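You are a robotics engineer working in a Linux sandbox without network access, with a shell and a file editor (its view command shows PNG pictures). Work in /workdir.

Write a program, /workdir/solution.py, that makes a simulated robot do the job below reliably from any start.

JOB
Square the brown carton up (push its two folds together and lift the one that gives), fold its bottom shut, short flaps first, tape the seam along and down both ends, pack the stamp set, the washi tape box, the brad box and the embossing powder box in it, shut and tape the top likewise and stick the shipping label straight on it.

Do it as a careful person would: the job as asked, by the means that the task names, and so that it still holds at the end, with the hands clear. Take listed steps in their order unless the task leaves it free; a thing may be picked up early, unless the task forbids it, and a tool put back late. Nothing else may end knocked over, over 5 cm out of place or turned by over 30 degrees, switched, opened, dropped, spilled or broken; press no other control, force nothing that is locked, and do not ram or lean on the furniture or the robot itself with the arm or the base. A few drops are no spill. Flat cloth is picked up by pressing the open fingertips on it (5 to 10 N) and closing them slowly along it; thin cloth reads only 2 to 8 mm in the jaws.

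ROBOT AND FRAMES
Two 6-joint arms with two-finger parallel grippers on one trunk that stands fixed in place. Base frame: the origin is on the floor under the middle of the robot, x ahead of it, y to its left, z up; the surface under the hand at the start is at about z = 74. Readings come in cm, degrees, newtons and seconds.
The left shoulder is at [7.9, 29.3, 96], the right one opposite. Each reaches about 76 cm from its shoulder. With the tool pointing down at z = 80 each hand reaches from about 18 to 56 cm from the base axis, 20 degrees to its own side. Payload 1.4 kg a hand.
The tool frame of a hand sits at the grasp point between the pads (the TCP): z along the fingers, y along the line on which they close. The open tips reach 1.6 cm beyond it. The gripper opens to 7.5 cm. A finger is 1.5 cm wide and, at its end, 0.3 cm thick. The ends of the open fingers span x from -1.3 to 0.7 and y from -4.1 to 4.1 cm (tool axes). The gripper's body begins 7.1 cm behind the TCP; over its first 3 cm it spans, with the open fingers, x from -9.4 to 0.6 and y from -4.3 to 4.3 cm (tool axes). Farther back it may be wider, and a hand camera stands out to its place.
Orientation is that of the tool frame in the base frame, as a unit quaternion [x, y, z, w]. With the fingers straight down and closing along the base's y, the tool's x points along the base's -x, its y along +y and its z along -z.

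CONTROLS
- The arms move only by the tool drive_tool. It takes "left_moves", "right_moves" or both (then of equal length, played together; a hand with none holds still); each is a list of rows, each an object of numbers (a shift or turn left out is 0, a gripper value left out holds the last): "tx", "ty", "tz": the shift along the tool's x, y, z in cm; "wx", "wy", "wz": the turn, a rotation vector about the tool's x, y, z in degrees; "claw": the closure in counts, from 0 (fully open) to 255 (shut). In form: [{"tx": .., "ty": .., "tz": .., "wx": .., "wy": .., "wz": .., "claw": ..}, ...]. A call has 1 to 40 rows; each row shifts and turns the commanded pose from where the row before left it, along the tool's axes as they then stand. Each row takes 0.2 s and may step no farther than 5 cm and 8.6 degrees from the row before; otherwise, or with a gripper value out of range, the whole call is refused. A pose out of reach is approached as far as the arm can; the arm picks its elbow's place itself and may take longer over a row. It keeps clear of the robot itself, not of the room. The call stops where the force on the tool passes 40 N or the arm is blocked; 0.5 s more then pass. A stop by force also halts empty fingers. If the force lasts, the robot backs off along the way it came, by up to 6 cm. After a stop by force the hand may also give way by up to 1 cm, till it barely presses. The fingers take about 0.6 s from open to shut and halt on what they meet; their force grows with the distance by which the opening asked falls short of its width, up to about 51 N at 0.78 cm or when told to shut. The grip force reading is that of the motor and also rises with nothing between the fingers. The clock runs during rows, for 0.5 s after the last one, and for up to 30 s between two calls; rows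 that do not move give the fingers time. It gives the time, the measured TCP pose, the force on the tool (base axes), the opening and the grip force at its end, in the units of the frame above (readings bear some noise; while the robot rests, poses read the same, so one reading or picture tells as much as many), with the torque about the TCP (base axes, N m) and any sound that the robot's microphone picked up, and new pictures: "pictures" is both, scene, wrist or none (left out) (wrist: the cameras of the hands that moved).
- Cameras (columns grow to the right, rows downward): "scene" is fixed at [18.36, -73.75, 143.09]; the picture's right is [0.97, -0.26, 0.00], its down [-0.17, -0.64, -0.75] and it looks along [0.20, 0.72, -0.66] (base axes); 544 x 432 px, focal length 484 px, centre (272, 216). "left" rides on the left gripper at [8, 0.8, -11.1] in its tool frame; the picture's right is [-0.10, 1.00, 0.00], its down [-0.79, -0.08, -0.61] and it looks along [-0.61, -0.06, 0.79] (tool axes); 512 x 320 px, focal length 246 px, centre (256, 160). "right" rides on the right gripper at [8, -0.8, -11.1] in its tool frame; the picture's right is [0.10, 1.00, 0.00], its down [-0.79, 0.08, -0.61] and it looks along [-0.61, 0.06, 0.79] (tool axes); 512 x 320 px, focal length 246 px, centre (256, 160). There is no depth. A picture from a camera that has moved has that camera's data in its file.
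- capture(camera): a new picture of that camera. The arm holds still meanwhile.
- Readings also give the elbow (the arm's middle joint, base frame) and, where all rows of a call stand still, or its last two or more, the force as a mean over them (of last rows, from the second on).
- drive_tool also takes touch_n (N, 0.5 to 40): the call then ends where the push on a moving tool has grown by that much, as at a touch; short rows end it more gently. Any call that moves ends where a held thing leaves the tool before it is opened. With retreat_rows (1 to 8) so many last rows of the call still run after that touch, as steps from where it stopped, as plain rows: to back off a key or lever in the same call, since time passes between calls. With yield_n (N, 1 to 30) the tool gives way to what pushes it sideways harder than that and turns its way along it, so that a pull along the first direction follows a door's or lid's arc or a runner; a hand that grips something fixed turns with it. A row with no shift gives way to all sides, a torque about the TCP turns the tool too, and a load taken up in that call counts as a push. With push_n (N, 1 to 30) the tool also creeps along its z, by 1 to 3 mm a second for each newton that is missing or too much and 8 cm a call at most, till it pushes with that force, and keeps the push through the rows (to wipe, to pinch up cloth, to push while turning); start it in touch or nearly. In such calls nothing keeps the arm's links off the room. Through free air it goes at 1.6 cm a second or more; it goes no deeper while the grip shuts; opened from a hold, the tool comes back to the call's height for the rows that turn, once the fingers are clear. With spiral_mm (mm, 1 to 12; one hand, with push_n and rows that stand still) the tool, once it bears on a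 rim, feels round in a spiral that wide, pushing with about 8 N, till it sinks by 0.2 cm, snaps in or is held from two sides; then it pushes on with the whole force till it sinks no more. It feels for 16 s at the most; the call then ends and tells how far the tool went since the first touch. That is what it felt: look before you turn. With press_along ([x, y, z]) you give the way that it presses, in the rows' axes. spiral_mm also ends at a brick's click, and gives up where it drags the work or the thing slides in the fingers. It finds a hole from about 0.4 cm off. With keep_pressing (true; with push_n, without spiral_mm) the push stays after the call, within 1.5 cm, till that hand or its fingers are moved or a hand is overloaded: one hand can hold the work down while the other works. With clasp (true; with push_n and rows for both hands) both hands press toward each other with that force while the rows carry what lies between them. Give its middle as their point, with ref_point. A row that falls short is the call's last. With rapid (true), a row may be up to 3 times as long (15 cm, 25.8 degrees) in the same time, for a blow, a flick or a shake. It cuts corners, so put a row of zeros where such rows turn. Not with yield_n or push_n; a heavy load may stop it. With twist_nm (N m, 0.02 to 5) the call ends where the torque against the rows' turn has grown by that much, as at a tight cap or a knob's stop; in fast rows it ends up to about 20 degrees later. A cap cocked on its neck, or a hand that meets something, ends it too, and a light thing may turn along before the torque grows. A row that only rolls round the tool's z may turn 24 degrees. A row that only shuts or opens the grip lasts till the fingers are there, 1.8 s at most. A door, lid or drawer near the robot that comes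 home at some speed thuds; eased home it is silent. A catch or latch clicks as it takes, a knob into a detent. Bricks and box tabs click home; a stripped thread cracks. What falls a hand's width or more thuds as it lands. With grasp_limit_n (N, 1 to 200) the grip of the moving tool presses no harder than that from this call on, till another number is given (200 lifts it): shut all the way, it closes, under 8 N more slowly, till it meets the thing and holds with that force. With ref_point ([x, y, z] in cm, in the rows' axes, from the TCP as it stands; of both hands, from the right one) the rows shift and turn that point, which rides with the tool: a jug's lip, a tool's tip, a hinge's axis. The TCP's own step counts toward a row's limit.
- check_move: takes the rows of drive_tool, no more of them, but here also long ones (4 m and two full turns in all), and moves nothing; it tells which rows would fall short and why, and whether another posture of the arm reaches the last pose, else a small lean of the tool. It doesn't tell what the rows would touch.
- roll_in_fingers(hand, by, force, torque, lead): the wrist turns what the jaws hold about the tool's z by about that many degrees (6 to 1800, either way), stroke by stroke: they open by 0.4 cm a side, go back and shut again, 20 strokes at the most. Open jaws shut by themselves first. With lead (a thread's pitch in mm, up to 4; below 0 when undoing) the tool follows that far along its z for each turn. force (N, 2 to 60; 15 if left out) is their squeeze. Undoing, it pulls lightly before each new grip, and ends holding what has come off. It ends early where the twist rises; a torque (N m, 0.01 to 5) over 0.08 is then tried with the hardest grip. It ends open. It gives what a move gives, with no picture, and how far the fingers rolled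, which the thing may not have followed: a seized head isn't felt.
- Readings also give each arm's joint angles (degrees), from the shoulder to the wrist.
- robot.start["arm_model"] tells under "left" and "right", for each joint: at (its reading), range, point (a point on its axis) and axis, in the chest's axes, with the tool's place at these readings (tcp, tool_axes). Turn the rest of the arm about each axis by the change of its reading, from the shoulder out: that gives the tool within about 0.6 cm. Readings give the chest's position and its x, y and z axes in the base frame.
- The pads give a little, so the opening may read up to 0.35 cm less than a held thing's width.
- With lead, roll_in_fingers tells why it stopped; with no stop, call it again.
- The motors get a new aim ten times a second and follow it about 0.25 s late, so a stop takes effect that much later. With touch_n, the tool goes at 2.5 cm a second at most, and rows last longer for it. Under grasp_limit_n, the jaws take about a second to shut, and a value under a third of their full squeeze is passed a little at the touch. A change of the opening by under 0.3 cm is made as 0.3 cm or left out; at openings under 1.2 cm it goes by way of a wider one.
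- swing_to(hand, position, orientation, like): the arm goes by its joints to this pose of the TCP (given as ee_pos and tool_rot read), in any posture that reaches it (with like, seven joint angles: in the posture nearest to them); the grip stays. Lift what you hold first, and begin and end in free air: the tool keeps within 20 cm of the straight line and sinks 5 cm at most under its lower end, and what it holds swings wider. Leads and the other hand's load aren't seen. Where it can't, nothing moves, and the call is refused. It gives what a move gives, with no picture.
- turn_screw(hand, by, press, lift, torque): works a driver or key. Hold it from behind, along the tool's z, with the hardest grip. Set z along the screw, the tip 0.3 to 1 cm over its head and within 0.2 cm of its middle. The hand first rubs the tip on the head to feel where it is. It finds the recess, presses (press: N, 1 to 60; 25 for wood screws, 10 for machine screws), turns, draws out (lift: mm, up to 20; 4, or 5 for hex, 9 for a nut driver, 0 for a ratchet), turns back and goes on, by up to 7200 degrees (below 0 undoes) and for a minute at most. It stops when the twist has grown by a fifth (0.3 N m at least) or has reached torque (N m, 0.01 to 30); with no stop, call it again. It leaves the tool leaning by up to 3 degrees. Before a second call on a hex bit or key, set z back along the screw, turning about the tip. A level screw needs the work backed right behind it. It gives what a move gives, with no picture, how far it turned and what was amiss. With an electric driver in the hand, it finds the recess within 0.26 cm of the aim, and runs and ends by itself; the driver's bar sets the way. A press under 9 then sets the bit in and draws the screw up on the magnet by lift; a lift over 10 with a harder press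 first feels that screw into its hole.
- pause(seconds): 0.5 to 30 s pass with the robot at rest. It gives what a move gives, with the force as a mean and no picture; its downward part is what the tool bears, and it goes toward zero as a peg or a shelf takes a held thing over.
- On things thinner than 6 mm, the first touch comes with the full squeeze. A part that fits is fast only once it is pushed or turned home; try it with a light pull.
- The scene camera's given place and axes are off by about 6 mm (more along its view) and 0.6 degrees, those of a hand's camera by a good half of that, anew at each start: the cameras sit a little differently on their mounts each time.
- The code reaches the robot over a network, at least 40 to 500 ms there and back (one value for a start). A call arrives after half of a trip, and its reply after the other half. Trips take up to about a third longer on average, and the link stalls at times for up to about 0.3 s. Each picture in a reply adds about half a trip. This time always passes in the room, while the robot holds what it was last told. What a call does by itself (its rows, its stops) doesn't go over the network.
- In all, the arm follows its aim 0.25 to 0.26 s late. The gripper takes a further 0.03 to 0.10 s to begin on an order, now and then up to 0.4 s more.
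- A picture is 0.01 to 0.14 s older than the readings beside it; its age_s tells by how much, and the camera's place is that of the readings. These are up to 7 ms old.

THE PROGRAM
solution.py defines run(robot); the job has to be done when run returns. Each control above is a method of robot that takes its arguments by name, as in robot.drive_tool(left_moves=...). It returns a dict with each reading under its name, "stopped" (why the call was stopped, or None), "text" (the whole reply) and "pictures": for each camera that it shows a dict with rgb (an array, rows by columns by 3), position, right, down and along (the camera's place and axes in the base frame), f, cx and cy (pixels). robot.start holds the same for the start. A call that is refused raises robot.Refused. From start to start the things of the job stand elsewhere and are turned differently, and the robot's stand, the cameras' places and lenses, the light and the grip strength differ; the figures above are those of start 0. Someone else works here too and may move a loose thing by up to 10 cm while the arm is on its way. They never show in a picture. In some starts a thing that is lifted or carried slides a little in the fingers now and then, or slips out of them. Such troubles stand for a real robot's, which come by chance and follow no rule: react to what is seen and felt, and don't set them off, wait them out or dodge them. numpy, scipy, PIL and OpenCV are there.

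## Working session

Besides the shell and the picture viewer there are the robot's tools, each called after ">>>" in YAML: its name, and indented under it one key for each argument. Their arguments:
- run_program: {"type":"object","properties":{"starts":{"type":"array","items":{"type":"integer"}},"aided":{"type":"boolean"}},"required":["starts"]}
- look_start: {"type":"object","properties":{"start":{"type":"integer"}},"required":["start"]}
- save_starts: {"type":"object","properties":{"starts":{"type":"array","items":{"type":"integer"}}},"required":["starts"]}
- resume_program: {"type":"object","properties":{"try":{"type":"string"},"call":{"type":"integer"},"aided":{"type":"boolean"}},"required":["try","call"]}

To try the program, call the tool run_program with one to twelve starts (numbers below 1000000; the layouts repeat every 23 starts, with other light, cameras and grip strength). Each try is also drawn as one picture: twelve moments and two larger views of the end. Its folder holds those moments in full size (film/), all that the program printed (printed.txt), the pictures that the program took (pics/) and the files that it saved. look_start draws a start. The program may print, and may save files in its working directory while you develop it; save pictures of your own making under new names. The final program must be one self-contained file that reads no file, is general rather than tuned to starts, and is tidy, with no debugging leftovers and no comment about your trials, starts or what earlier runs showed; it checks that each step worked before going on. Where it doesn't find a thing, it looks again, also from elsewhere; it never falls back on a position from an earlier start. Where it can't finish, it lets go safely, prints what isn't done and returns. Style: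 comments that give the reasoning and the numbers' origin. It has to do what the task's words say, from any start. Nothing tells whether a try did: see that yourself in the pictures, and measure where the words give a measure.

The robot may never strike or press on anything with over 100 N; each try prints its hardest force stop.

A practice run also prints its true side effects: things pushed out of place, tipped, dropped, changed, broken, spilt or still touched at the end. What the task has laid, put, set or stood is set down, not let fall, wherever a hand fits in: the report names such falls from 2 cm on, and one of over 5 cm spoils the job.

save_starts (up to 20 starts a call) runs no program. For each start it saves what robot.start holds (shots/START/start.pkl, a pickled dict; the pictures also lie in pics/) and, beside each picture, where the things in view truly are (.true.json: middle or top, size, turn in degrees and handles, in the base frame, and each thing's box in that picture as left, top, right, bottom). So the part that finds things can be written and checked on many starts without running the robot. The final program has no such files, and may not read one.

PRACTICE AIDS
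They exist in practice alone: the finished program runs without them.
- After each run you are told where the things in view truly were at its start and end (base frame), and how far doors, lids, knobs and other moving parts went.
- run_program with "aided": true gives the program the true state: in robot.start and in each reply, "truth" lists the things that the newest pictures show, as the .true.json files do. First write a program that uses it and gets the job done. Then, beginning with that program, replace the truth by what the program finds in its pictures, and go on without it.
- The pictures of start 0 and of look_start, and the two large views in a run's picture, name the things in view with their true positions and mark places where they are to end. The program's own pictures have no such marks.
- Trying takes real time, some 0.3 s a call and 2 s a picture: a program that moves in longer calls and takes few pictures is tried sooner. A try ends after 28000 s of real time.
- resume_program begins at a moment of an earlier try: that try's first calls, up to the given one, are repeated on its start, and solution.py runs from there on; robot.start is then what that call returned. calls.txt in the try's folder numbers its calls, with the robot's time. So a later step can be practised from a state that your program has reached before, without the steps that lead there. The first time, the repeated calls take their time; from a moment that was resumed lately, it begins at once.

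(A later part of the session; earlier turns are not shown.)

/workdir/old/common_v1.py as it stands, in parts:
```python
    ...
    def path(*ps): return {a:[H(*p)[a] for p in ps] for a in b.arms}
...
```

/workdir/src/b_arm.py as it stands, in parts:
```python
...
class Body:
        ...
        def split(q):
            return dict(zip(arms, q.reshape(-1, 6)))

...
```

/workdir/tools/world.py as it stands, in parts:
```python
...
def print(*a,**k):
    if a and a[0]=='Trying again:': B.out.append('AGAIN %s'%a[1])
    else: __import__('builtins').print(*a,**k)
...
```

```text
truly, at the end (base frame, cm): brown carton middle [48.8, -17.9, 79.0], turned -55.0 degrees; shipping label middle [43.4, -22.4, 84.0], turned -146.0 degrees; brown carton back top flap middle [40.2, -24.4, 83.8], turned to 90.2 degrees (shut 90.0, open 0.0); brown carton back wall middle [37.2, -26.5, 79.0], turned to 91.8 degrees (shut 90.0, open 0.0); brown carton right top flap middle [46.7, -27.7, 83.4], turned to 90.4 degrees (shut 90.0, open 0.0); brown carton left top flap middle [39.3, -16.7, 83.0], turned to 96.3 degrees (shut 90.0, open 0.0); brown carton front top flap middle [45.9, -19.9, 83.8], turned to 90.4 degrees (shut 90.0, open 0.0); brown carton right wall middle [48.8, -30.5, 79.0], turned to 88.2 degrees (shut 90.0, open 0.0); brown carton left wall middle [37.2, -13.8, 79.0], turned to 88.2 degrees (shut 90.0, open 0.0); red tape gun middle [42.3, -52.1, 76.9], turned 8.0 degrees
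truly, parts that move: brown carton back bottom flap turns from 90 (shut) to 0 (open) degrees: 0 at the start, -4.5 to 90.6 on the way, 90 at the end; brown carton back wall turns from 90 (shut) to 0 (open) degrees: 178 at the start, 45 to 178 on the way, 91.8 at the end; brown carton front bottom flap turns from 90 (shut) to 0 (open) degrees: 0 at the start, -2.9 to 90.6 on the way, 90 at the end; brown carton left bottom flap turns from 90 (shut) to 0 (open) degrees: 0 at the start, 0 to 158 on the way, 89.8 at the end; brown carton left wall turns from 90 (shut) to 0 (open) degrees: 2 at the start, 2 to 135 on the way, 88.2 at the end; brown carton back top flap turns from 90 (shut) to 0 (open) degrees: 0 at the start, -0.5 to 90.4 on the way, 90.2 at the end; brown carton front top flap turns from 90 (shut) to 0 (open) degrees: 0 at the start, -2.8 to 90.4 on the way, 90.4 at the end; brown carton left top flap turns from 90 (shut) to 0 (open) degrees: 0 at the start, -54.5 to 159.3 on the way, 96.3 at the end
Trying again: stopped in row 10 (left hand): the arm was blocked (hand on something outside); the commanded pose is now the measured one
Trying again: stopped in row 4 (left hand): the arm was blocked (hand on something outside); the commanded pose is now the measured one
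The carton is packed, taped and labelled.

start 48: the program ran to its end; ended at 2030 s after 945 calls; force stops 0; side effects: none; picture: runs/130_start48/film.png
truly, at the start (base frame, cm): stamp set middle [29.1, 4.6, 75.5], turned 161.0 degrees; brown carton inside top [25.3, -15.5, 81.3], turned -68.0 degrees; washi tape box middle [23.1, 16.6, 75.9], turned -5.0 degrees; brad box middle [41.5, 8.3, 75.2], turned -69.0 degrees; embossing powder box middle [49.5, -10.8, 75.7], turned -55.0 degrees; shipping label middle [53.1, 12.2, 81.5], turned -93.0 degrees; brown carton back wall middle [34.5, -26.9, 75.1], turned to 178.0 degrees (shut 90.0, open 0.0); brown carton back top flap middle [42.2, -23.7, 75.1], turned to 0.0 degrees (shut 90.0, open 0.0); brown carton front top flap middle [36.9, -10.7, 74.2], turned to 0.0 degrees (shut 90.0, open 0.0); brown carton left wall middle [28.0, -11.1, 74.8], turned to 2.0 degrees (shut 90.0, open 0.0); brown carton left top flap middle [35.4, -8.1, 74.8], turned to 0.0 degrees (shut 90.0, open 0.0); brown carton back bottom flap middle [26.7, -30.1, 75.1], turned to 0.0 degrees (shut 90.0, open 0.0); brown carton front bottom flap middle [21.4, -17.1, 74.2], turned to 0.0 degrees (shut 90.0, open 0.0); brown carton left bottom flap middle [20.6, -14.2, 74.8], turned to 0.0 degrees (shut 90.0, open 0.0); carton leaflet middle [65.8, -18.4, 87.3], turned -91.0 degrees; red tape gun middle [37.4, -46.9, 76.9], turned 10.0 degrees
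truly, at the end (base frame, cm): brown carton middle [48.3, -17.5, 79.0], turned -55.0 degrees; shipping label middle [42.5, -22.2, 84.0], turned -146.0 degrees; label feeder middle [55.7, 12.0, 77.7], turned -93.0 degrees; folded purple t-shirt middle [28.5, -76.9, 77.0], turned -89.0 degrees; folded purple t-shirt middle [29.1, -76.4, 75.0], turned -91.0 degrees; red tape gun middle [37.6, -46.3, 76.9], turned 10.0 degrees
truly, parts that move: brown carton back wall turns from 90 (shut) to 0 (open) degrees: 178 at the start, 45 to 178 on the way, 91.3 at the end; brown carton back top flap turns from 90 (shut) to 0 (open) degrees: 0 at the start, -0.3 to 90.4 on the way, 90.2 at the end; brown carton front top flap turns from 90 (shut) to 0 (open) degrees: 0 at the start, -3.9 to 90.4 on the way, 90.4 at the end; brown carton left wall turns from 90 (shut) to 0 (open) degrees: 2 at the start, 2 to 135 on the way, 88.7 at the end; brown carton left top flap turns from 90 (shut) to 0 (open) degrees: 0 at the start, -55.4 to 160.3 on the way, 97.2 at the end; brown carton back bottom flap turns from 90 (shut) to 0 (open) degrees: 0 at the start, -3.2 to 90.7 on the way, 90 at the end; brown carton front bottom flap turns from 90 (shut) to 0 (open) degrees: 0 at the start, -1.9 to 90.7 on the way, 90 at the end; brown carton left bottom flap turns from 90 (shut) to 0 (open) degrees: 0 at the start, 0 to 157.9 on the way, 89.7 at the end
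The carton is packed, taped and labelled.

start 49: the program ran to its end; ended at 1367 s after 629 calls; force stops 0; side effects: none; picture: runs/130_start49/film.png
truly, at the start (base frame, cm): brown carton middle [29.2, -9.0, 74.2], turned -62.0 degrees; stamp set middle [21.7, 10.6, 75.5], turned 174.0 degrees; brown carton inside top [25.5, -10.9, 81.3], turned -62.0 degrees; washi tape box middle [38.9, 10.9, 75.9], turned -1.0 degrees; brad box middle [45.0, -2.9, 75.2], turned 77.0 degrees; embossing powder box middle [22.3, 19.9, 75.7], turned 160.0 degrees; shipping label middle [51.9, 16.1, 81.5], turned -87.0 degrees; brown carton left wall middle [27.8, -6.3, 74.8], turned to 2.0 degrees (shut 90.0, open 0.0); brown carton left bottom flap middle [20.7, -10.0, 74.8], turned to 0.0 degrees (shut 90.0, open 0.0); brown carton front bottom flap middle [21.8, -12.9, 74.2], turned to 0.0 degrees (shut 90.0, open 0.0); brown carton left top flap middle [34.9, -2.6, 74.8], turned to 0.0 degrees (shut 90.0, open 0.0); brown carton back wall middle [35.7, -21.4, 75.1], turned to 178.0 degrees (shut 90.0, open 0.0); brown carton back bottom flap middle [28.3, -25.3, 75.1], turned to 0.0 degrees (shut 90.0, open 0.0); brown carton front top flap middle [36.6, -5.1, 74.2], turned to 0.0 degrees (shut 90.0, open 0.0); brown carton back top flap middle [43.1, -17.5, 75.1], turned to 0.0 degrees (shut 90.0, open 0.0); label feeder middle [54.5, 16.3, 77.7], turned -87.0 degrees
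truly, at the end (base frame, cm): stamp set middle [22.0, 10.9, 75.5], turned 174.0 degrees; washi tape box middle [38.9, 11.3, 75.9], turned -2.0 degrees; brad box middle [47.5, 5.8, 75.2], turned 92.0 degrees; shipping label middle [51.9, 16.1, 81.5], turned -87.0 degrees; label feeder middle [54.5, 16.3, 77.7], turned -87.0 degrees; folded purple t-shirt middle [28.1, -73.0, 77.0], turned -92.0 degrees
truly, parts that move: brown carton left wall turns from 90 (shut) to 0 (open) degrees: 2 at the start, 2 to 135 on the way, 87.2 at the end; brown carton left bottom flap turns from 90 (shut) to 0 (open) degrees: 0 at the start, 0 to 157.8 on the way, 92.8 at the end; brown carton front bottom flap turns from 90 (shut) to 0 (open) degrees: 0 at the start, -1.9 to 90.5 on the way, 90.3 at the end; brown carton left top flap turns from 90 (shut) to 0 (open) degrees: 0 at the start, -54 to 0 on the way, -18.5 at the end; brown carton back wall turns from 90 (shut) to 0 (open) degrees: 178 at the start, 45 to 178 on the way, 92.8 at the end; brown carton back bottom flap turns from 90 (shut) to 0 (open) degrees: 0 at the start, -3.4 to 90.6 on the way, 90.1 at the end; brown carton front top flap turns from 90 (shut) to 0 (open) degrees: 0 at the start, -2.2 to 2 on the way, -0.5 at the end; brown carton back top flap turns from 90 (shut) to 0 (open) degrees: 0 at the start, 0 to 1.6 on the way, 1 at the end
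Trying again: no room at the carton's folds
Trying again: the carton is not where it was
Trying again: the carton is not where it was
Trying again: the carton is not where it was
Trying again: no place for the carton where the hands have room
Trying again: no place for the carton where the hands have room
Giving up: the brad box is out of reach
Not done: pack the stamp set; pack the washi tape box; pack the brad box; pack the embossing powder box; slide the boxes together; fold the top shut; tape the top; put the tape gun back; stick the label on

start 50: the program ran to its end; ended at 1994 s after 1025 calls; force stops 0; side effects: none; picture: runs/130_start50/film.png
truly, at the start (base frame, cm): stamp set middle [49.8, 0.1, 75.5], turned 96.0 degrees; brown carton inside top [43.3, -17.7, 81.3], turned -93.0 degrees; washi tape box middle [46.1, 9.4, 75.9], turned -21.0 degrees; brad box middle [59.7, -3.0, 75.2], turned -45.0 degrees; embossing powder box middle [56.8, 10.4, 75.7], turned 0.0 degrees; shipping label middle [71.3, 7.1, 81.5], turned -84.0 degrees; brown carton back bottom flap middle [38.5, -31.5, 75.1], turned to 0.0 degrees (shut 90.0, open 0.0); brown carton front bottom flap middle [39.2, -17.5, 74.2], turned to 0.0 degrees (shut 90.0, open 0.0); brown carton left bottom flap middle [39.7, -14.5, 74.8], turned to 0.0 degrees (shut 90.0, open 0.0); brown carton right bottom flap middle [38.7, -34.5, 74.4], turned to -0.0 degrees (shut 90.0, open 0.0); brown carton back wall middle [46.9, -31.9, 75.1], turned to 178.0 degrees (shut 90.0, open 0.0); brown carton left wall middle [47.7, -14.9, 74.8], turned to 2.0 degrees (shut 90.0, open 0.0); brown carton right wall middle [46.7, -34.9, 74.4], turned to 2.0 degrees (shut 90.0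, open 0.0); brown carton back top flap middle [55.2, -32.3, 75.1], turned to 0.0 degrees (shut 90.0, open 0.0); brown carton left top flap middle [55.7, -15.3, 74.8], turned to 0.0 degrees (shut 90.0, open 0.0); brown carton front top flap middle [55.9, -18.3, 74.2], turned to 0.0 degrees (shut 90.0, open 0.0)
truly, at the end (base frame, cm): brown carton middle [53.9, -15.6, 79.0], turned -57.0 degrees; shipping label middle [48.3, -20.2, 84.0], turned -146.0 degrees; brown carton back wall middle [42.0, -23.8, 79.0], turned to 92.1 degrees (shut 90.0, open 0.0); brown carton back top flap middle [45.0, -21.8, 83.8], turned to 90.2 degrees (shut 90.0, open 0.0); brown carton right top flap middle [51.4, -25.3, 83.4], turned to 90.0 degrees (shut 90.0, open 0.0); brown carton right wall middle [53.4, -28.3, 79.0], turned to 87.9 degrees (shut 90.0, open 0.0)
truly, parts that move: brown carton back bottom flap turns from 90 (shut) to 0 (open) degrees: 0 at the start, -3.2 to 90.6 on the way, 90 at the end; brown carton front bottom flap turns from 90 (shut) to 0 (open) degrees: 0 at the start, -1.8 to 90.6 on the way, 90 at the end; brown carton left bottom flap turns from 90 (shut) to 0 (open) degrees: 0 at the start, 0 to 157.4 on the way, 89.7 at the end; brown carton right bottom flap turns from 90 (shut) to 0 (open) degrees: -0 at the start, -0 to 158.9 on the way, 89.7 at the end; brown carton back wall turns from 90 (shut) to 0 (open) degrees: 178 at the start, 45 to 178 on the way, 92.1 at the end; brown carton left wall turns from 90 (shut) to 0 (open) degrees: 2 at the start, 2 to 135 on the way, 87.9 at the end; brown carton right wall turns from 90 (shut) to 0 (open) degrees: 2 at the start, 2 to 135 on the way, 87.9 at the end; brown carton back top flap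 turns from 90 (shut) to 0 (open) degrees: 0 at the start, -0.2 to 90.4 on the way, 90.2 at the end
Trying again: cannot see how the tape gun sits in the hand
Trying again: the tape does not take
The carton is packed, taped and labelled.

start 51: the program ran to its end; ended at 2610 s after 1247 calls; force stops 0; side effects: none; picture: runs/130_start51/film.png
truly, at the start (base frame, cm): stamp set middle [40.9, -5.5, 75.5], turned 5.0 degrees; brown carton inside top [38.3, -20.7, 81.3], turned -90.0 degrees; washi tape box middle [37.2, 6.5, 75.9], turned 82.0 degrees; brad box middle [60.1, -11.7, 75.2], turned 122.0 degrees; embossing powder box middle [51.8, 6.2, 75.7], turned 171.0 degrees; shipping label middle [61.0, 1.3, 81.5], turned -90.0 degrees; brown carton left bottom flap middle [34.5, -17.7, 74.8], turned to 0.0 degrees (shut 90.0, open 0.0); brown carton front bottom flap middle [34.1, -20.7, 74.2], turned to 0.0 degrees (shut 90.0, open 0.0); brown carton left wall middle [42.5, -17.7, 74.8], turned to 2.0 degrees (shut 90.0, open 0.0); brown carton back bottom flap middle [34.1, -34.7, 75.1], turned to 0.0 degrees (shut 90.0, open 0.0); brown carton back wall middle [42.5, -34.7, 75.1], turned to 178.0 degrees (shut 90.0, open 0.0); brown carton right bottom flap middle [34.5, -37.7, 74.4], turned to -0.0 degrees (shut 90.0, open 0.0); brown carton left top flap middle [50.5, -17.7, 74.8], turned to 0.0 degrees (shut 90.0, open 0.0); brown carton right wall middle [42.5, -37.8, 74.4], turned to 2.0 degrees (shut 90.0, open 0.0); brown carton front top flap middle [50.9, -20.7, 74.2], turned to 0.0 degrees (shut 90.0, open 0.0); brown carton back top flap middle [50.9, -34.7, 75.1], turned to 0.0 degrees (shut 90.0, open 0.0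)
truly, at the end (base frame, cm): shipping label middle [42.6, -22.0, 84.0], turned -150.0 degrees; brown carton back wall middle [37.4, -24.7, 79.0], turned to 92.8 degrees (shut 90.0, open 0.0); red tape gun middle [46.9, -56.7, 76.9], turned 11.0 degrees; brown carton back top flap middle [40.6, -23.2, 83.8], turned to 90.3 degrees (shut 90.0, open 0.0); brown carton right top flap middle [46.4, -27.4, 83.4], turned to 90.0 degrees (shut 90.0, open 0.0); brown carton right wall middle [48.0, -30.6, 79.0], turned to 87.2 degrees (shut 90.0, open 0.0)
truly, parts that move: brown carton left bottom flap turns from 90 (shut) to 0 (open) degrees: 0 at the start, 0 to 157.5 on the way, 89.7 at the end; brown carton front bottom flap turns from 90 (shut) to 0 (open) degrees: 0 at the start, -3.9 to 90.5 on the way, 90 at the end; brown carton left wall turns from 90 (shut) to 0 (open) degrees: 2 at the start, 2 to 135 on the way, 87.2 at the end; brown carton back bottom flap turns from 90 (shut) to 0 (open) degrees: 0 at the start, -5.3 to 90.6 on the way, 90 at the end; brown carton back wall turns from 90 (shut) to 0 (open) degrees: 178 at the start, 45 to 178 on the way, 92.8 at the end; brown carton right bottom flap turns from 90 (shut) to 0 (open) degrees: -0 at the start, -0 to 164.5 on the way, 89.7 at the end; brown carton left top flap turns from 90 (shut) to 0 (open) degrees: 0 at the start, -54 to 157.1 on the way, 95.1 at the end; brown carton right wall turns from 90 (shut) to 0 (open) degrees: 2 at the start, 2 to 135 on the way, 87.2 at the end
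Trying again: the flaps jam
Trying again: the tape did not stick all the way
Trying again: the tape did not stick all the way
The carton is packed, taped and labelled.

start 52: the program ran to its end; ended at 1193 s after 564 calls; force stops 0; side effects: tape gun was pushed out of place; picture: runs/130_start52/film.png
truly, at the start (base frame, cm): brown carton middle [32.3, -4.4, 74.2], turned -80.0 degrees; stamp set middle [53.8, 0.6, 75.5], turned 176.0 degrees; brown carton inside top [28.2, -5.1, 81.3], turned -80.0 degrees; washi tape box middle [29.9, 23.7, 75.9], turned 105.0 degrees; brad box middle [44.7, 15.9, 75.2], turned -120.0 degrees; embossing powder box middle [30.8, 14.0, 75.7], turned 142.0 degrees; shipping label middle [57.8, 22.3, 81.5], turned -94.0 degrees; brown carton back wall middle [34.7, -18.2, 75.1], turned to 178.0 degrees (shut 90.0, open 0.0); brown carton back bottom flap middle [26.4, -19.6, 75.1], turned to 0.0 degrees (shut 90.0, open 0.0); brown carton front bottom flap middle [24.1, -5.8, 74.2], turned to 0.0 degrees (shut 90.0, open 0.0); brown carton left wall middle [31.8, -1.4, 74.8], turned to 2.0 degrees (shut 90.0, open 0.0); brown carton left bottom flap middle [23.9, -2.8, 74.8], turned to 0.0 degrees (shut 90.0, open 0.0); brown carton back top flap middle [43.0, -16.8, 75.1], turned to 0.0 degrees (shut 90.0, open 0.0); brown carton front top flap middle [40.6, -3.0, 74.2], turned to 0.0 degrees (shut 90.0, open 0.0); brown carton left top flap middle [39.7, -0.1, 74.8], turned to 0.0 degrees (shut 90.0, open 0.0); red tape gun middle [42.4, -36.9, 76.9], turned 10.0 degrees
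truly, at the end (base frame, cm): brown carton middle [30.4, -17.2, 85.9], turned -29.0 degrees; stamp set middle [54.1, 0.5, 75.5], turned 179.0 degrees; washi tape box middle [29.9, 23.7, 75.9], turned 105.0 degrees; brad box middle [44.7, 15.9, 75.2], turned -120.0 degrees; embossing powder box middle [30.8, 14.9, 75.7], turned 143.0 degrees; shipping label middle [57.8, 22.3, 81.5], turned -94.0 degrees; label feeder middle [60.4, 22.1, 77.7], turned -94.0 degrees; brown carton left bottom flap middle [27.9, -8.7, 93.9], turned to 8.5 degrees (shut 90.0, open 0.0)
truly, parts that move: brown carton back wall turns from 90 (shut) to 0 (open) degrees: 178 at the start, 45 to 178 on the way, 119.5 at the end; brown carton back bottom flap turns from 90 (shut) to 0 (open) degrees: 0 at the start, -8.2 to 0 on the way, -1.7 at the end; brown carton front bottom flap turns from 90 (shut) to 0 (open) degrees: 0 at the start, -8.7 to 0.1 on the way, -1.9 at the end; brown carton left wall turns from 90 (shut) to 0 (open) degrees: 2 at the start, 2 to 135 on the way, 60.5 at the end; brown carton left bottom flap turns from 90 (shut) to 0 (open) degrees: 0 at the start, 0 to 30.4 on the way, 8.5 at the end; brown carton back top flap turns from 90 (shut) to 0 (open) degrees: 0 at the start, -0.5 to 0.4 on the way, -0 at the end; brown carton front top flap turns from 90 (shut) to 0 (open) degrees: 0 at the start, -0.9 to 1.1 on the way, 0.2 at the end; brown carton left top flap turns from 90 (shut) to 0 (open) degrees: 0 at the start, 0 to 2.5 on the way, 0.9 at the end
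Trying again: the flaps jam
Trying again: a short flap has not been folded
Trying again: the hands did not meet the carton's ends
Trying again: the flaps jam
Trying again: a short flap has not been folded
Giving up: no place for the carton where the hands have room
Not done: fold the bottom shut; tape the bottom; take the top in hand; stand it top up; spread the top flaps; pack the stamp set; pack the washi tape box; pack the brad box; pack the embossing powder box; slide the boxes together; fold the top shut; tape the top; put the tape gun back; stick the label on

start 53: the program ran to its end; ended at 1298 s after 662 calls; force stops 0; side effects: order stamps is still touched; picture: runs/130_start53/film.png
truly, at the start (base frame, cm): brown carton middle [37.4, -18.3, 74.2], turned -87.0 degrees; stamp set middle [34.8, 0.9, 75.5], turned -2.0 degrees; brown carton inside top [33.2, -18.5, 81.3], turned -87.0 degrees; washi tape box middle [34.7, 9.6, 75.9], turned 136.0 degrees; brad box middle [50.4, 0.2, 75.2], turned 8.0 degrees; embossing powder box middle [44.7, 10.5, 75.7], turned -57.0 degrees; shipping label middle [61.0, 6.2, 81.5], turned -90.0 degrees; brown carton back bottom flap middle [29.9, -32.8, 75.1], turned to 0.0 degrees (shut 90.0, open 0.0); brown carton front bottom flap middle [29.0, -18.8, 74.2], turned to 0.0 degrees (shut 90.0, open 0.0); brown carton left bottom flap middle [29.2, -15.8, 74.8], turned to 0.0 degrees (shut 90.0, open 0.0); brown carton back wall middle [38.2, -32.3, 75.1], turned to 178.0 degrees (shut 90.0, open 0.0); brown carton left wall middle [37.2, -15.3, 74.8], turned to 2.0 degrees (shut 90.0, open 0.0); brown carton back top flap middle [46.6, -31.8, 75.1], turned to 0.0 degrees (shut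 90.0, open 0.0); brown carton front top flap middle [45.8, -17.8, 74.2], turned to 0.0 degrees (shut 90.0, open 0.0); brown carton left top flap middle [45.2, -14.8, 74.8], turned to 0.0 degrees (shut 90.0, open 0.0); red tape gun middle [47.4, -51.9, 76.9], turned 10.0 degrees
truly, at the end (base frame, cm): brown carton middle [47.0, -21.9, 79.0], turned -77.0 degrees; stamp set middle [5.6, 52.1, 94.3], turned -90.0 degrees; washi tape box middle [34.7, 9.6, 75.9], turned 136.0 degrees; brad box middle [50.4, 0.2, 75.2], turned 8.0 degrees; embossing powder box middle [44.7, 10.5, 75.7], turned -57.0 degrees; shipping label middle [61.0, 6.2, 81.5], turned -90.0 degrees; brown carton back top flap middle [33.2, -25.5, 87.4], turned to 1.0 degrees (shut 90.0, open 0.0); brown carton right top flap middle [42.7, -35.1, 86.7], turned to -24.5 degrees (shut 90.0, open 0.0); brown carton back wall middle [33.1, -25.5, 79.0], turned to 91.8 degrees (shut 90.0, open 0.0); brown carton right wall middle [42.3, -33.6, 79.0], turned to 88.2 degrees (shut 90.0, open 0.0); brown carton front top flap middle [47.0, -21.9, 87.4], turned to 0.5 degrees (shut 90.0, open 0.0); brown carton right bottom flap middle [41.4, -30.2, 74.9], turned to 95.7 degrees (shut 90.0, open 0.0); brown carton back bottom flap middle [36.6, -24.7, 74.2], turned to 90.4 degrees (shut 90.0, open 0.0); brown carton left top flap middle [37.4, -12.3, 86.6], turned to -25.2 degrees (shut 90.0, open 0.0); brown carton left wall middle [37.8, -13.8, 79.0], turned to 88.2 degrees (shut 90.0, open 0.0); brown carton front bottom flap middle [43.5, -22.7, 74.2], turned to 90.4 degrees (shut 90.0, open 0.0)
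truly, parts that move: brown carton back bottom flap turns from 90 (shut) to 0 (open) degrees: 0 at the start, -1.5 to 90.7 on the way, 90.4 at the end; brown carton front bottom flap turns from 90 (shut) to 0 (open) degrees: 0 at the start, -1.5 to 90.6 on the way, 90.4 at the end; brown carton left bottom flap turns from 90 (shut) to 0 (open) degrees: 0 at the start, 0 to 157.9 on the way, 93.1 at the end; brown carton back wall turns from 90 (shut) to 0 (open) degrees: 178 at the start, 45 to 178 on the way, 91.8 at the end; brown carton left wall turns from 90 (shut) to 0 (open) degrees: 2 at the start, 2 to 135 on the way, 88.2 at the end; brown carton back top flap turns from 90 (shut) to 0 (open) degrees: 0 at the start, 0 to 2.6 on the way, 1 at the end; brown carton front top flap turns from 90 (shut) to 0 (open) degrees: 0 at the start, -0.5 to 1.1 on the way, 0.5 at the end; brown carton left top flap turns from 90 (shut) to 0 (open) degrees: 0 at the start, -54.6 to 0 on the way, -25.2 at the end
Trying again: stopped in row 1 (left hand): the held thing left the tool; the commanded pose is now the measured one
Trying again: cannot find the stamp set
Trying again: cannot find the stamp set
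Trying again: cannot find the stamp set
Trying again: cannot find the stamp set
Giving up: cannot find the stamp set
Not done: pack the stamp set; pack the washi tape box; pack the brad box; pack the embossing powder box; slide the boxes together; fold the top shut; tape the top; put the tape gun back; stick the label on

start 54: the program ran to its end; ended at 1882 s after 978 calls; force stops 0; side effects: none; picture: runs/130_start54/film.png
truly, at the start (base frame, cm): stamp set middle [48.3, -5.4, 75.5], turned 163.0 degrees; brown carton inside top [41.8, -22.7, 81.3], turned -80.0 degrees; washi tape box middle [40.6, 3.5, 75.9], turned -34.0 degrees; brad box middle [57.2, -4.2, 75.2], turned 96.0 degrees; embossing powder box middle [52.8, 5.7, 75.7], turned -22.0 degrees; shipping label middle [65.8, 2.5, 81.5], turned -93.0 degrees; brown carton left bottom flap middle [37.6, -20.4, 74.8], turned to 0.0 degrees (shut 90.0, open 0.0); brown carton front bottom flap middle [37.7, -23.4, 74.2], turned to 0.0 degrees (shut 90.0, open 0.0); brown carton back bottom flap middle [40.0, -37.2, 75.1], turned to 0.0 degrees (shut 90.0, open 0.0); brown carton left wall middle [45.4, -19.0, 74.8], turned to 2.0 degrees (shut 90.0, open 0.0); brown carton right bottom flap middle [40.9, -40.1, 74.4], turned to -0.0 degrees (shut 90.0, open 0.0); brown carton back wall middle [48.3, -35.8, 75.1], turned to 178.0 degrees (shut 90.0, open 0.0); brown carton right wall middle [48.8, -38.8, 74.4], turned to 2.0 degrees (shut 90.0, open 0.0); brown carton left top flap middle [53.3, -17.7, 74.8], turned to 0.0 degrees (shut 90.0, open 0.0); brown carton front top flap middle [54.2, -20.6, 74.2], turned to 0.0 degrees (shut 90.0, open 0.0); brown carton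 back top flap middle [56.5, -34.4, 75.1], turned to 0.0 degrees (shut 90.0, open 0.0)
truly, at the end (base frame, cm): brown carton middle [48.9, -18.0, 79.0], turned -58.0 degrees; shipping label middle [43.3, -22.3, 84.0], turned -149.0 degrees; brown carton back wall middle [36.9, -25.8, 79.0], turned to 91.7 degrees (shut 90.0, open 0.0); brown carton back top flap middle [39.9, -23.9, 83.8], turned to 90.2 degrees (shut 90.0, open 0.0); brown carton right top flap middle [46.3, -27.6, 83.4], turned to 90.0 degrees (shut 90.0, open 0.0); brown carton right wall middle [48.2, -30.6, 79.0], turned to 88.3 degrees (shut 90.0, open 0.0)
truly, parts that move: brown carton left bottom flap turns from 90 (shut) to 0 (open) degrees: 0 at the start, 0 to 157.9 on the way, 89.7 at the end; brown carton front bottom flap turns from 90 (shut) to 0 (open) degrees: 0 at the start, -9 to 90.6 on the way, 90 at the end; brown carton back bottom flap turns from 90 (shut) to 0 (open) degrees: 0 at the start, -3.1 to 90.8 on the way, 90 at the end; brown carton left wall turns from 90 (shut) to 0 (open) degrees: 2 at the start, 2 to 135 on the way, 88.3 at the end; brown carton right bottom flap turns from 90 (shut) to 0 (open) degrees: -0 at the start, -0 to 164.5 on the way, 89.7 at the end; brown carton back wall turns from 90 (shut) to 0 (open) degrees: 178 at the start, 45 to 178 on the way, 91.7 at the end; brown carton right wall turns from 90 (shut) to 0 (open) degrees: 2 at the start, 2 to 135 on the way, 88.3 at the end; brown carton left top flap turns from 90 (shut) to 0 (open) degrees: 0 at the start, -52.2 to 150.5 on the way, 91.3 at the end
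Trying again: the flaps jam
Trying again: the stamp set is not where it was
Trying again: stopped in row 4 (right hand): the held thing left the tool; the commanded pose is now the measured one
The carton is packed, taped and labelled.

start 55: the program ran to its end; ended at 1866 s after 924 calls; force stops 0; side effects: none; picture: runs/130_start55/film.png
truly, at the start (base frame, cm): brown carton middle [52.9, -17.0, 74.2], turned -89.0 degrees; stamp set middle [37.0, -3.0, 75.5], turned 129.0 degrees; brown carton inside top [48.7, -17.1, 81.3], turned -89.0 degrees; washi tape box middle [41.7, 8.1, 75.9], turned 13.0 degrees; brad box middle [51.3, 1.0, 75.2], turned -9.0 degrees; embossing powder box middle [53.3, 9.1, 75.7], turned -30.0 degrees; shipping label middle [66.5, 7.7, 81.5], turned -89.0 degrees; brown carton front bottom flap middle [44.6, -17.2, 74.2], turned to 0.0 degrees (shut 90.0, open 0.0); brown carton left bottom flap middle [44.9, -14.2, 74.8], turned to 0.0 degrees (shut 90.0, open 0.0); brown carton back bottom flap middle [44.9, -31.2, 75.1], turned to 0.0 degrees (shut 90.0, open 0.0); brown carton left wall middle [52.9, -14.0, 74.8], turned to 2.0 degrees (shut 90.0, open 0.0); brown carton back wall middle [53.3, -31.0, 75.1], turned to 178.0 degrees (shut 90.0, open 0.0); brown carton left top flap middle [60.8, -13.8, 74.8], turned to 0.0 degrees (shut 90.0, open 0.0); brown carton front top flap middle [61.3, -16.8, 74.2], turned to 0.0 degrees (shut 90.0, open 0.0); brown carton back top flap middle [61.7, -30.8, 75.1], turned to 0.0 degrees (shut 90.0, open 0.0); red tape gun middle [52.4, -51.9, 76.9], turned 10.0 degrees
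truly, at the end (base frame, cm): brown carton middle [48.6, -17.7, 79.0], turned -58.0 degrees; stamp set middle [49.0, -24.5, 76.2], turned 120.0 degrees; brad box middle [44.4, -28.5, 75.9], turned -58.0 degrees; shipping label middle [66.5, 7.7, 81.5], turned -89.0 degrees; brown carton back top flap middle [39.1, -24.3, 86.0], turned to 52.3 degrees (shut 90.0, open 0.0); brown carton back wall middle [36.7, -25.8, 79.0], turned to 92.8 degrees (shut 90.0, open 0.0); brown carton right top flap middle [46.0, -27.4, 83.5], turned to 88.7 degrees (shut 90.0, open 0.0); brown carton left top flap middle [39.3, -16.0, 83.1], turned to 95.9 degrees (shut 90.0, open 0.0); brown carton right wall middle [48.0, -30.4, 79.0], turned to 87.2 degrees (shut 90.0, open 0.0); brown carton front top flap middle [46.2, -19.2, 86.0], turned to 52.3 degrees (shut 90.0, open 0.0); brown carton right bottom flap middle [46.0, -27.4, 74.6], turned to 89.7 degrees (shut 90.0, open 0.0); brown carton left wall middle [37.3, -13.1, 79.0], turned to 87.2 degrees (shut 90.0, open 0.0); red tape gun middle [53.0, -59.7, 76.9], turned 30.0 degrees
truly, parts that move: brown carton front bottom flap turns from 90 (shut) to 0 (open) degrees: 0 at the start, -1.6 to 90.5 on the way, 90 at the end; brown carton left bottom flap turns from 90 (shut) to 0 (open) degrees: 0 at the start, 0 to 157.4 on the way, 89.9 at the end; brown carton back bottom flap turns from 90 (shut) to 0 (open) degrees: 0 at the start, -2.1 to 90.6 on the way, 90 at the end; brown carton left wall turns from 90 (shut) to 0 (open) degrees: 2 at the start, 2 to 135 on the way, 87.2 at the end; brown carton back wall turns from 90 (shut) to 0 (open) degrees: 178 at the start, 45 to 178 on the way, 92.8 at the end; brown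 carton left top flap turns from 90 (shut) to 0 (open) degrees: 0 at the start, -52.9 to 158.4 on the way, 95.9 at the end; brown carton front top flap turns from 90 (shut) to 0 (open) degrees: 0 at the start, -3.4 to 90.3 on the way, 52.3 at the end; brown carton back top flap turns from 90 (shut) to 0 (open) degrees: 0 at the start, 0 to 90.3 on the way, 52.3 at the end
Trying again: stopped in row 7 (left hand): the arm was blocked (hand on something outside); the commanded pose is now the measured one
Trying again: stopped in row 4 (left hand): the held thing left the tool; the commanded pose is now the measured one
Trying again: stopped in row 4 (left hand): the arm was blocked (hand on something outside); the commanded pose is now the measured one
Trying again: stopped in row 4 (left hand): the arm was blocked (hand on something outside); the commanded pose is now the measured one
Trying again: stopped in row 4 (left hand): the arm was blocked (hand on something outside); the commanded pose is now the measured one
Trying again: stopped in row 4 (left hand): the arm was blocked (hand on something outside); the commanded pose is now the measured one
Trying again: stopped in row 4 (left hand): the arm was blocked (hand on something outside); the commanded pose is now the measured one
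Giving up: stopped in row 4 (left hand): the arm was blocked (hand on something outside); the commanded pose is now the measured one
Not done: tape the top; put the tape gun back; stick the label on
```

```bash
cd /workdir; ls runs/130_start55 runs/130_start55/film; ls runs/130_start55/pics | tail -5; tail -42 runs/130_start55/calls.txt | cut -c1-220; cat tools/pics.py
```

```text
runs/130_start55:
calls.txt
film
film.png
pics
printed.txt
solution.py

runs/130_start55/film:
00_0s.png
01_156s.png
02_538s.png
03_801s.png
04_1007s.png
05_1162s.png
06_1324s.png
07_1526s.png
08_1614s.png
09_1683s.png
10_1788s.png
11_1866s.png
947_scene.png
948_left.json
948_left.png
949_right.json
949_right.png
883 1772.4 s drive_tool
884 1772.5 s capture
885 1772.7 s capture
886 1784.9 s drive_tool
887 1787.6 s drive_tool
888 1787.7 s capture
889 1787.9 s capture
890 1788.0 s capture
891 1791.4 s drive_tool
892 1792.2 s drive_tool
893 1794.6 s drive_tool
894 1796.5 s drive_tool
895 1797.4 s drive_tool
896 1799.5 s drive_tool
897 1800.3 s swing_to
898 1802.0 s drive_tool
899 1803.1 s drive_tool
900 1804.7 s drive_tool
901 1805.6 s swing_to
902 1813.9 s drive_tool
903 1822.6 s drive_tool
904 1822.7 s capture
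905 1824.7 s drive_tool
906 1824.9 s capture
907 1825.1 s capture
908 1837.3 s drive_tool
909 1839.5 s drive_tool
910 1839.6 s capture
911 1839.8 s capture
912 1840.0 s capture
913 1843.1 s drive_tool
914 1843.9 s drive_tool
915 1846.3 s drive_tool
916 1848.4 s drive_tool
917 1849.2 s drive_tool
918 1851.3 s drive_tool
919 1852.1 s swing_to
920 1853.8 s drive_tool
921 1854.8 s drive_tool
922 1856.5 s drive_tool
923 1857.3 s swing_to
924 1865.6 s drive_tool
# pics.py run cols scale call[:cam] ...   (pictures by call number from log.pkl)
import sys,glob,pickle,cv2,numpy as np
r=sys.argv[1].split(':'); L=pickle.load(open(glob.glob(f'/workdir/runs/{int(r[0]):03d}_start'+(r[1] if len(r)>1 else '*')+'/log.pkl')[0],'rb'))
cols=int(sys.argv[2]); s=float(sys.argv[3]); ims=[]
if len(sys.argv)==4: print(' '.join('%d%s'%(e['n'],k[0]) for e in L for k in e['pictures'])); sys.exit()
for a in sys.argv[4:]:
    n,*c=a.split(':'); lo,hi=(n.split('-')*2)[:2]
    for e in L:
        for k,p in e['pictures'].items():
            if int(lo)<=e['n']<=int(hi) and (not c or k[0] in c[0]):
                i=cv2.imdecode(p['rgb'],1)[...,::-1]; i=cv2.resize(i,None,fx=s,fy=s,interpolation=cv2.INTER_CUBIC if s>1 else cv2.INTER_AREA).copy()
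                cv2.putText(i,'%d %s'%(e['n'],k),(3,12),0,.42,(0,255,255),1); ims.append(i)
h=max(i.shape[0] for i in ims); w=max(i.shape[1] for i in ims); M=np.zeros(((len(ims)+cols-1)//cols*h,cols*w,3),'u1')
for k,i in enumerate(ims): r,c=divmod(k,cols); M[r*h:r*h+i.shape[0],c*w:c*w+i.shape[1]]=i
cv2.imwrite('/workdir/v/a.png',M)
```

```bash
cd /workdir && cat > tools/fp.py <<'EOF'
# fp.py run:start cols scale a-b[:lrs] ...  (pictures from pics/ by number)
import sys,glob,cv2,numpy as np,os
r=sys.argv[1].split(':'); d=f'/workdir/runs/{int(r[0]):03d}_start{r[1]}/pics/'
F=sorted(glob.glob(d+'*.png'),key=lambda f:int(os.path.basename(f).split('_')[0]))
if len(sys.argv)==2: print(' '.join(os.path.basename(f).replace('_','')[:-4].replace('cene','').replace('eft','').replace('ight','') for f in F)); sys.exit()
cols=int(sys.argv[2]); s=float(sys.argv[3]); ims=[]
for a in sys.argv[4:]:
    n,*c=a.split(':'); lo,hi=(n.split('-')*2)[:2]
    for f in F:
        k,cam=os.path.basename(f)[:-4].split('_')[:2]
        if int(lo)<=int(k)<=int(hi) and (not c or cam[0] in c[0]):
            i=cv2.imread(f); i=cv2.resize(i,None,fx=s,fy=s,interpolation=cv2.INTER_CUBIC if s>1 else cv2.INTER_AREA).copy()
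            cv2.putText(i,'%s %s'%(k,cam),(3,12),0,.42,(0,255,255),1); ims.append(i)
h=max(i.shape[0] for i in ims); w=max(i.shape[1] for i in ims); M=np.zeros(((len(ims)+cols-1)//cols*h,cols*w,3),'u1')
for k,i in enumerate(ims): r,c=divmod(k,cols); M[r*h:r*h+i.shape[0],c*w:c*w+i.shape[1]]=i
cv2.imwrite('/workdir/v/a.png',M)
EOF
for s in 53 52 49; do echo $s; python tools/fp.py 130:$s | tr ' ' '\n' | tail -130 | tr '\n' ' '; echo; done; cat runs/130_start53/pics/$(ls runs/130_start53/pics | grep json | tail -1); grep -c . runs/130_start53/calls.txt
```

```text
53
395s 396l 397r 408l 410r 411s 414s 415l 416r 427l 429r 430s 433s 434l 435r 444l 446r 447s 449s 450l 451r 457l 459r 460s 463l 464s 467l 482l 484r 485s 488l 489s 492l 493s 496r 497s 500l 501s 504r 505s 508l 509s 512r 513s 516r 517s 522l 524r 525s 528l 529s 532l 533s 536r 537s 540l 541s 544l 545s 548r 549s 552l 553s 556r 557s 560l 561s 566l 568r 569s 572l 573s 576l 577s 580r 581s 584l 585s 588r 589s 592r 593s 596r 597s 600l 601s 604l 605s 610l 612r 613s 616l 617s 620l 621s 624r 625s 628l 629s 632l 633s 636r 637s 640l 641s 644r 645s 648r 649s 654l 656r 657s 660l 661s 664l 665s 668r 669s 672l 673s 676r 677s 680r 681s 684l 685s 688r 689s 692l 693s 
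52
130r 139l 141r 142s 146s 147l 148r 158l 160r 161s 165s 166l 167r 177l 179r 180s 183s 184l 185r 217l 219r 220s 224s 225l 226r 235l 237r 238s 241s 242l 243r 276l 278r 280s 284l 287r 288s 290l 292r 293s 295l 297r 298s 301s 302l 303r 315l 318r 319s 322s 323l 324r 328l 330r 331s 334s 335l 336r 345l 347r 348s 351s 352l 353r 363l 365r 366s 369s 370l 371r 382l 384r 385s 388s 389l 390r 400l 402r 403s 406s 407l 408r 440l 442r 443s 446s 447l 448r 459l 461r 462s 464s 465l 466r 497l 499r 500s 504l 506r 507s 510s 511l 512r 521l 523r 524s 527s 528l 529r 540l 542r 543s 546s 547l 548r 559l 561r 562s 565s 566l 567r 578l 580r 581s 584s 585l 586r 597l 599r 600s 
49
149s 150l 151r 168l 170r 171s 173s 174l 175r 200l 202r 203s 207s 208l 209r 218l 221r 222s 225s 226l 227r 239l 241r 242s 245s 246l 247r 291l 293r 294s 296s 297l 298r 307l 309r 310s 313s 314l 315r 353l 355r 356s 359s 360l 361r 370l 372r 373s 376r 377s 379r 392l 394l 395s 397s 398l 399r 436l 438r 440l 442r 443s 446s 447l 448r 459l 461r 462s 464s 465l 466r 477l 479r 480s 483s 484l 485r 496l 498r 499s 502s 503l 504r 514l 516r 517s 519s 520l 521r 528l 530r 531s 534l 535s 538r 545r 546s 548r 549s 561l 563r 564s 567l 568s 571r 580r 581s 583r 584s 596l 598r 599s 602l 603s 606r 619r 620s 622r 623s 625r 626s 637r 638s 643l 644s 647l 656r 657s 663l 664s 
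{"position": [11.44, 50.6, 166.65], "right": [-0.9332, -0.3593, 0.0], "down": [-0.2982, 0.7745, -0.5578], "along": [0.2004, -0.5206, -0.8299], "f": 427.0, "cx": 272.0, "cy": 216.0, "age_s": 0.063}662
```

View /workdir/runs/130_start53/film.png

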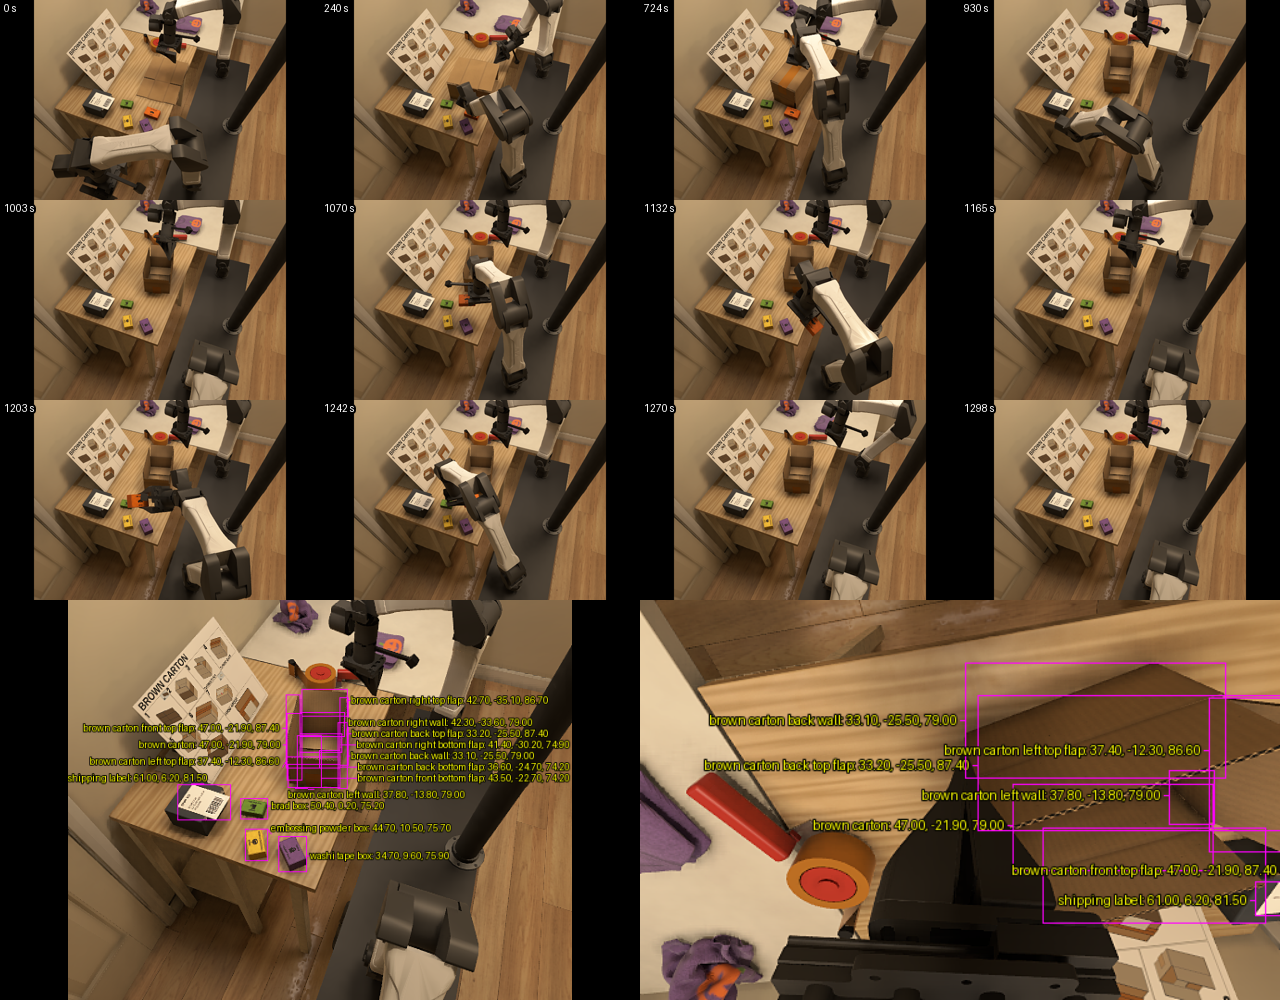

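```bash
cd /workdir && awk '$1>=436 && $1<=462' runs/130_start53/calls.txt | tr '\n' ';'; echo; head -3 runs/130_start53/calls.txt; python tools/fp.py 130:53 3 0.8 463-467 482-488
```

```text
436 874.7 s drive_tool;437 875.9 s drive_tool;438 876.6 s drive_tool;439 877.4 s drive_tool;440 878.2 s drive_tool;441 879.0 s drive_tool;442 880.4 s drive_tool;443 881.2 s drive_tool;444 883.2 s drive_tool;445 884.0 s swing_to;446 891.6 s drive_tool;447 899.7 s drive_tool;448 899.7 s capture;449 901.5 s drive_tool;450 901.6 s capture;451 901.7 s capture;452 906.5 s drive_tool;453 908.3 s drive_tool;454 908.4 s capture;455 908.5 s capture;456 909.6 s drive_tool;457 910.8 s drive_tool;458 910.9 s capture;459 911.0 s capture;460 918.3 s drive_tool;461 922.1 s drive_tool;462 922.2 s capture;
1 3.4 s drive_tool
2 3.5 s capture
3 4.8 s drive_tool
```

View /workdir/v/a.png

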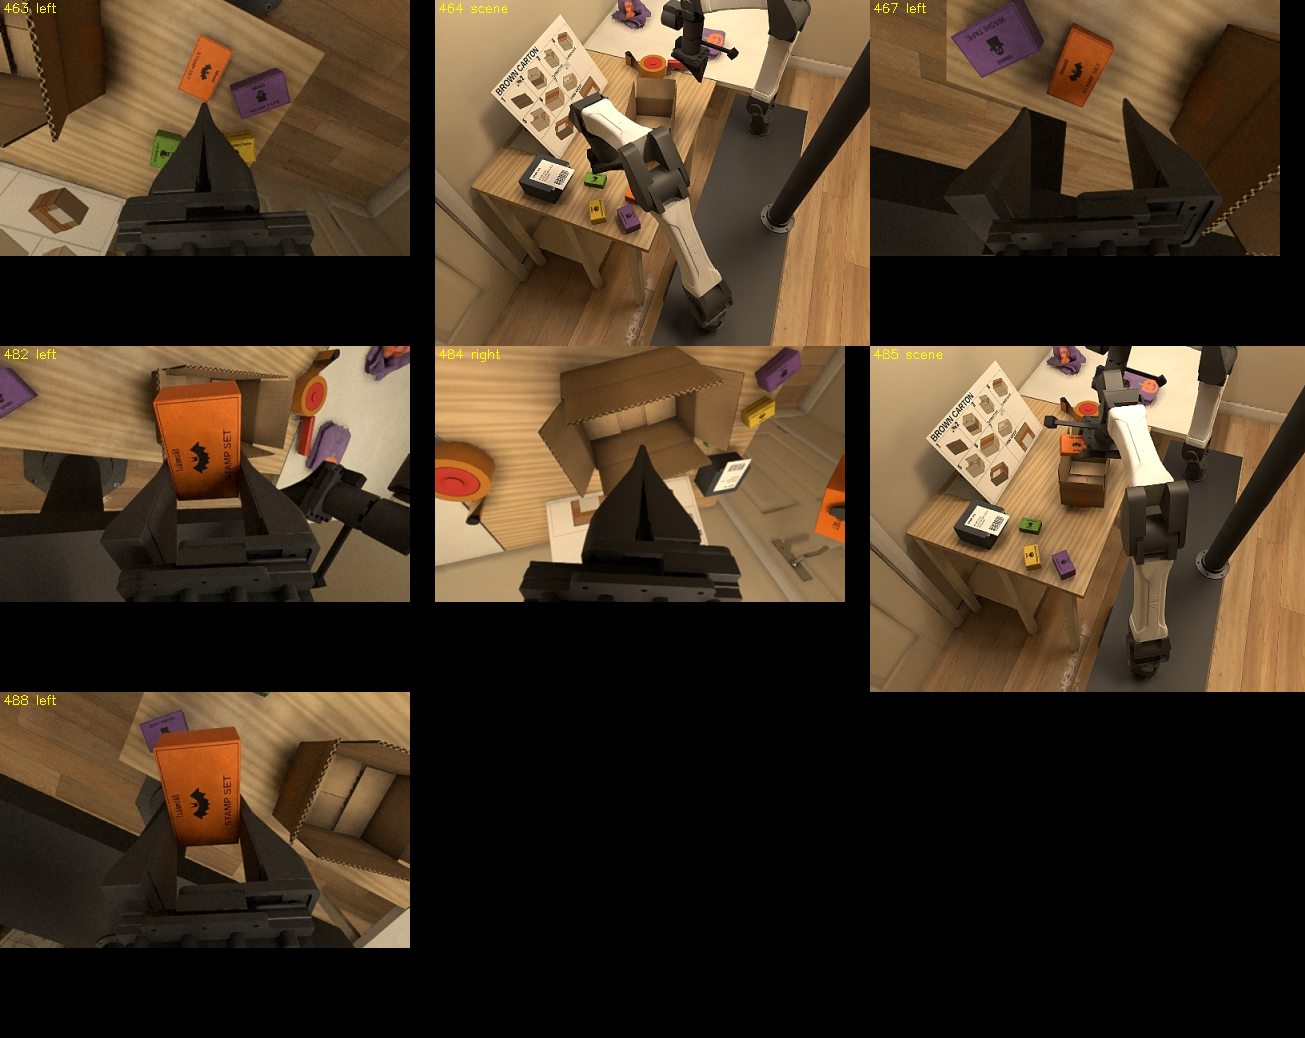

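```bash
cd /workdir && python tools/fp.py 130:52 4 0.62 142 161 180 220 238 280 288 298 319 331 348 366 385 403 443 462 && cp v/a.png v/b.png && python tools/fp.py 130:49 4 0.62 443 462 480 499 517 531 535 546 549 564 581 599 620 623 638 657
```

```text
(no output)
```

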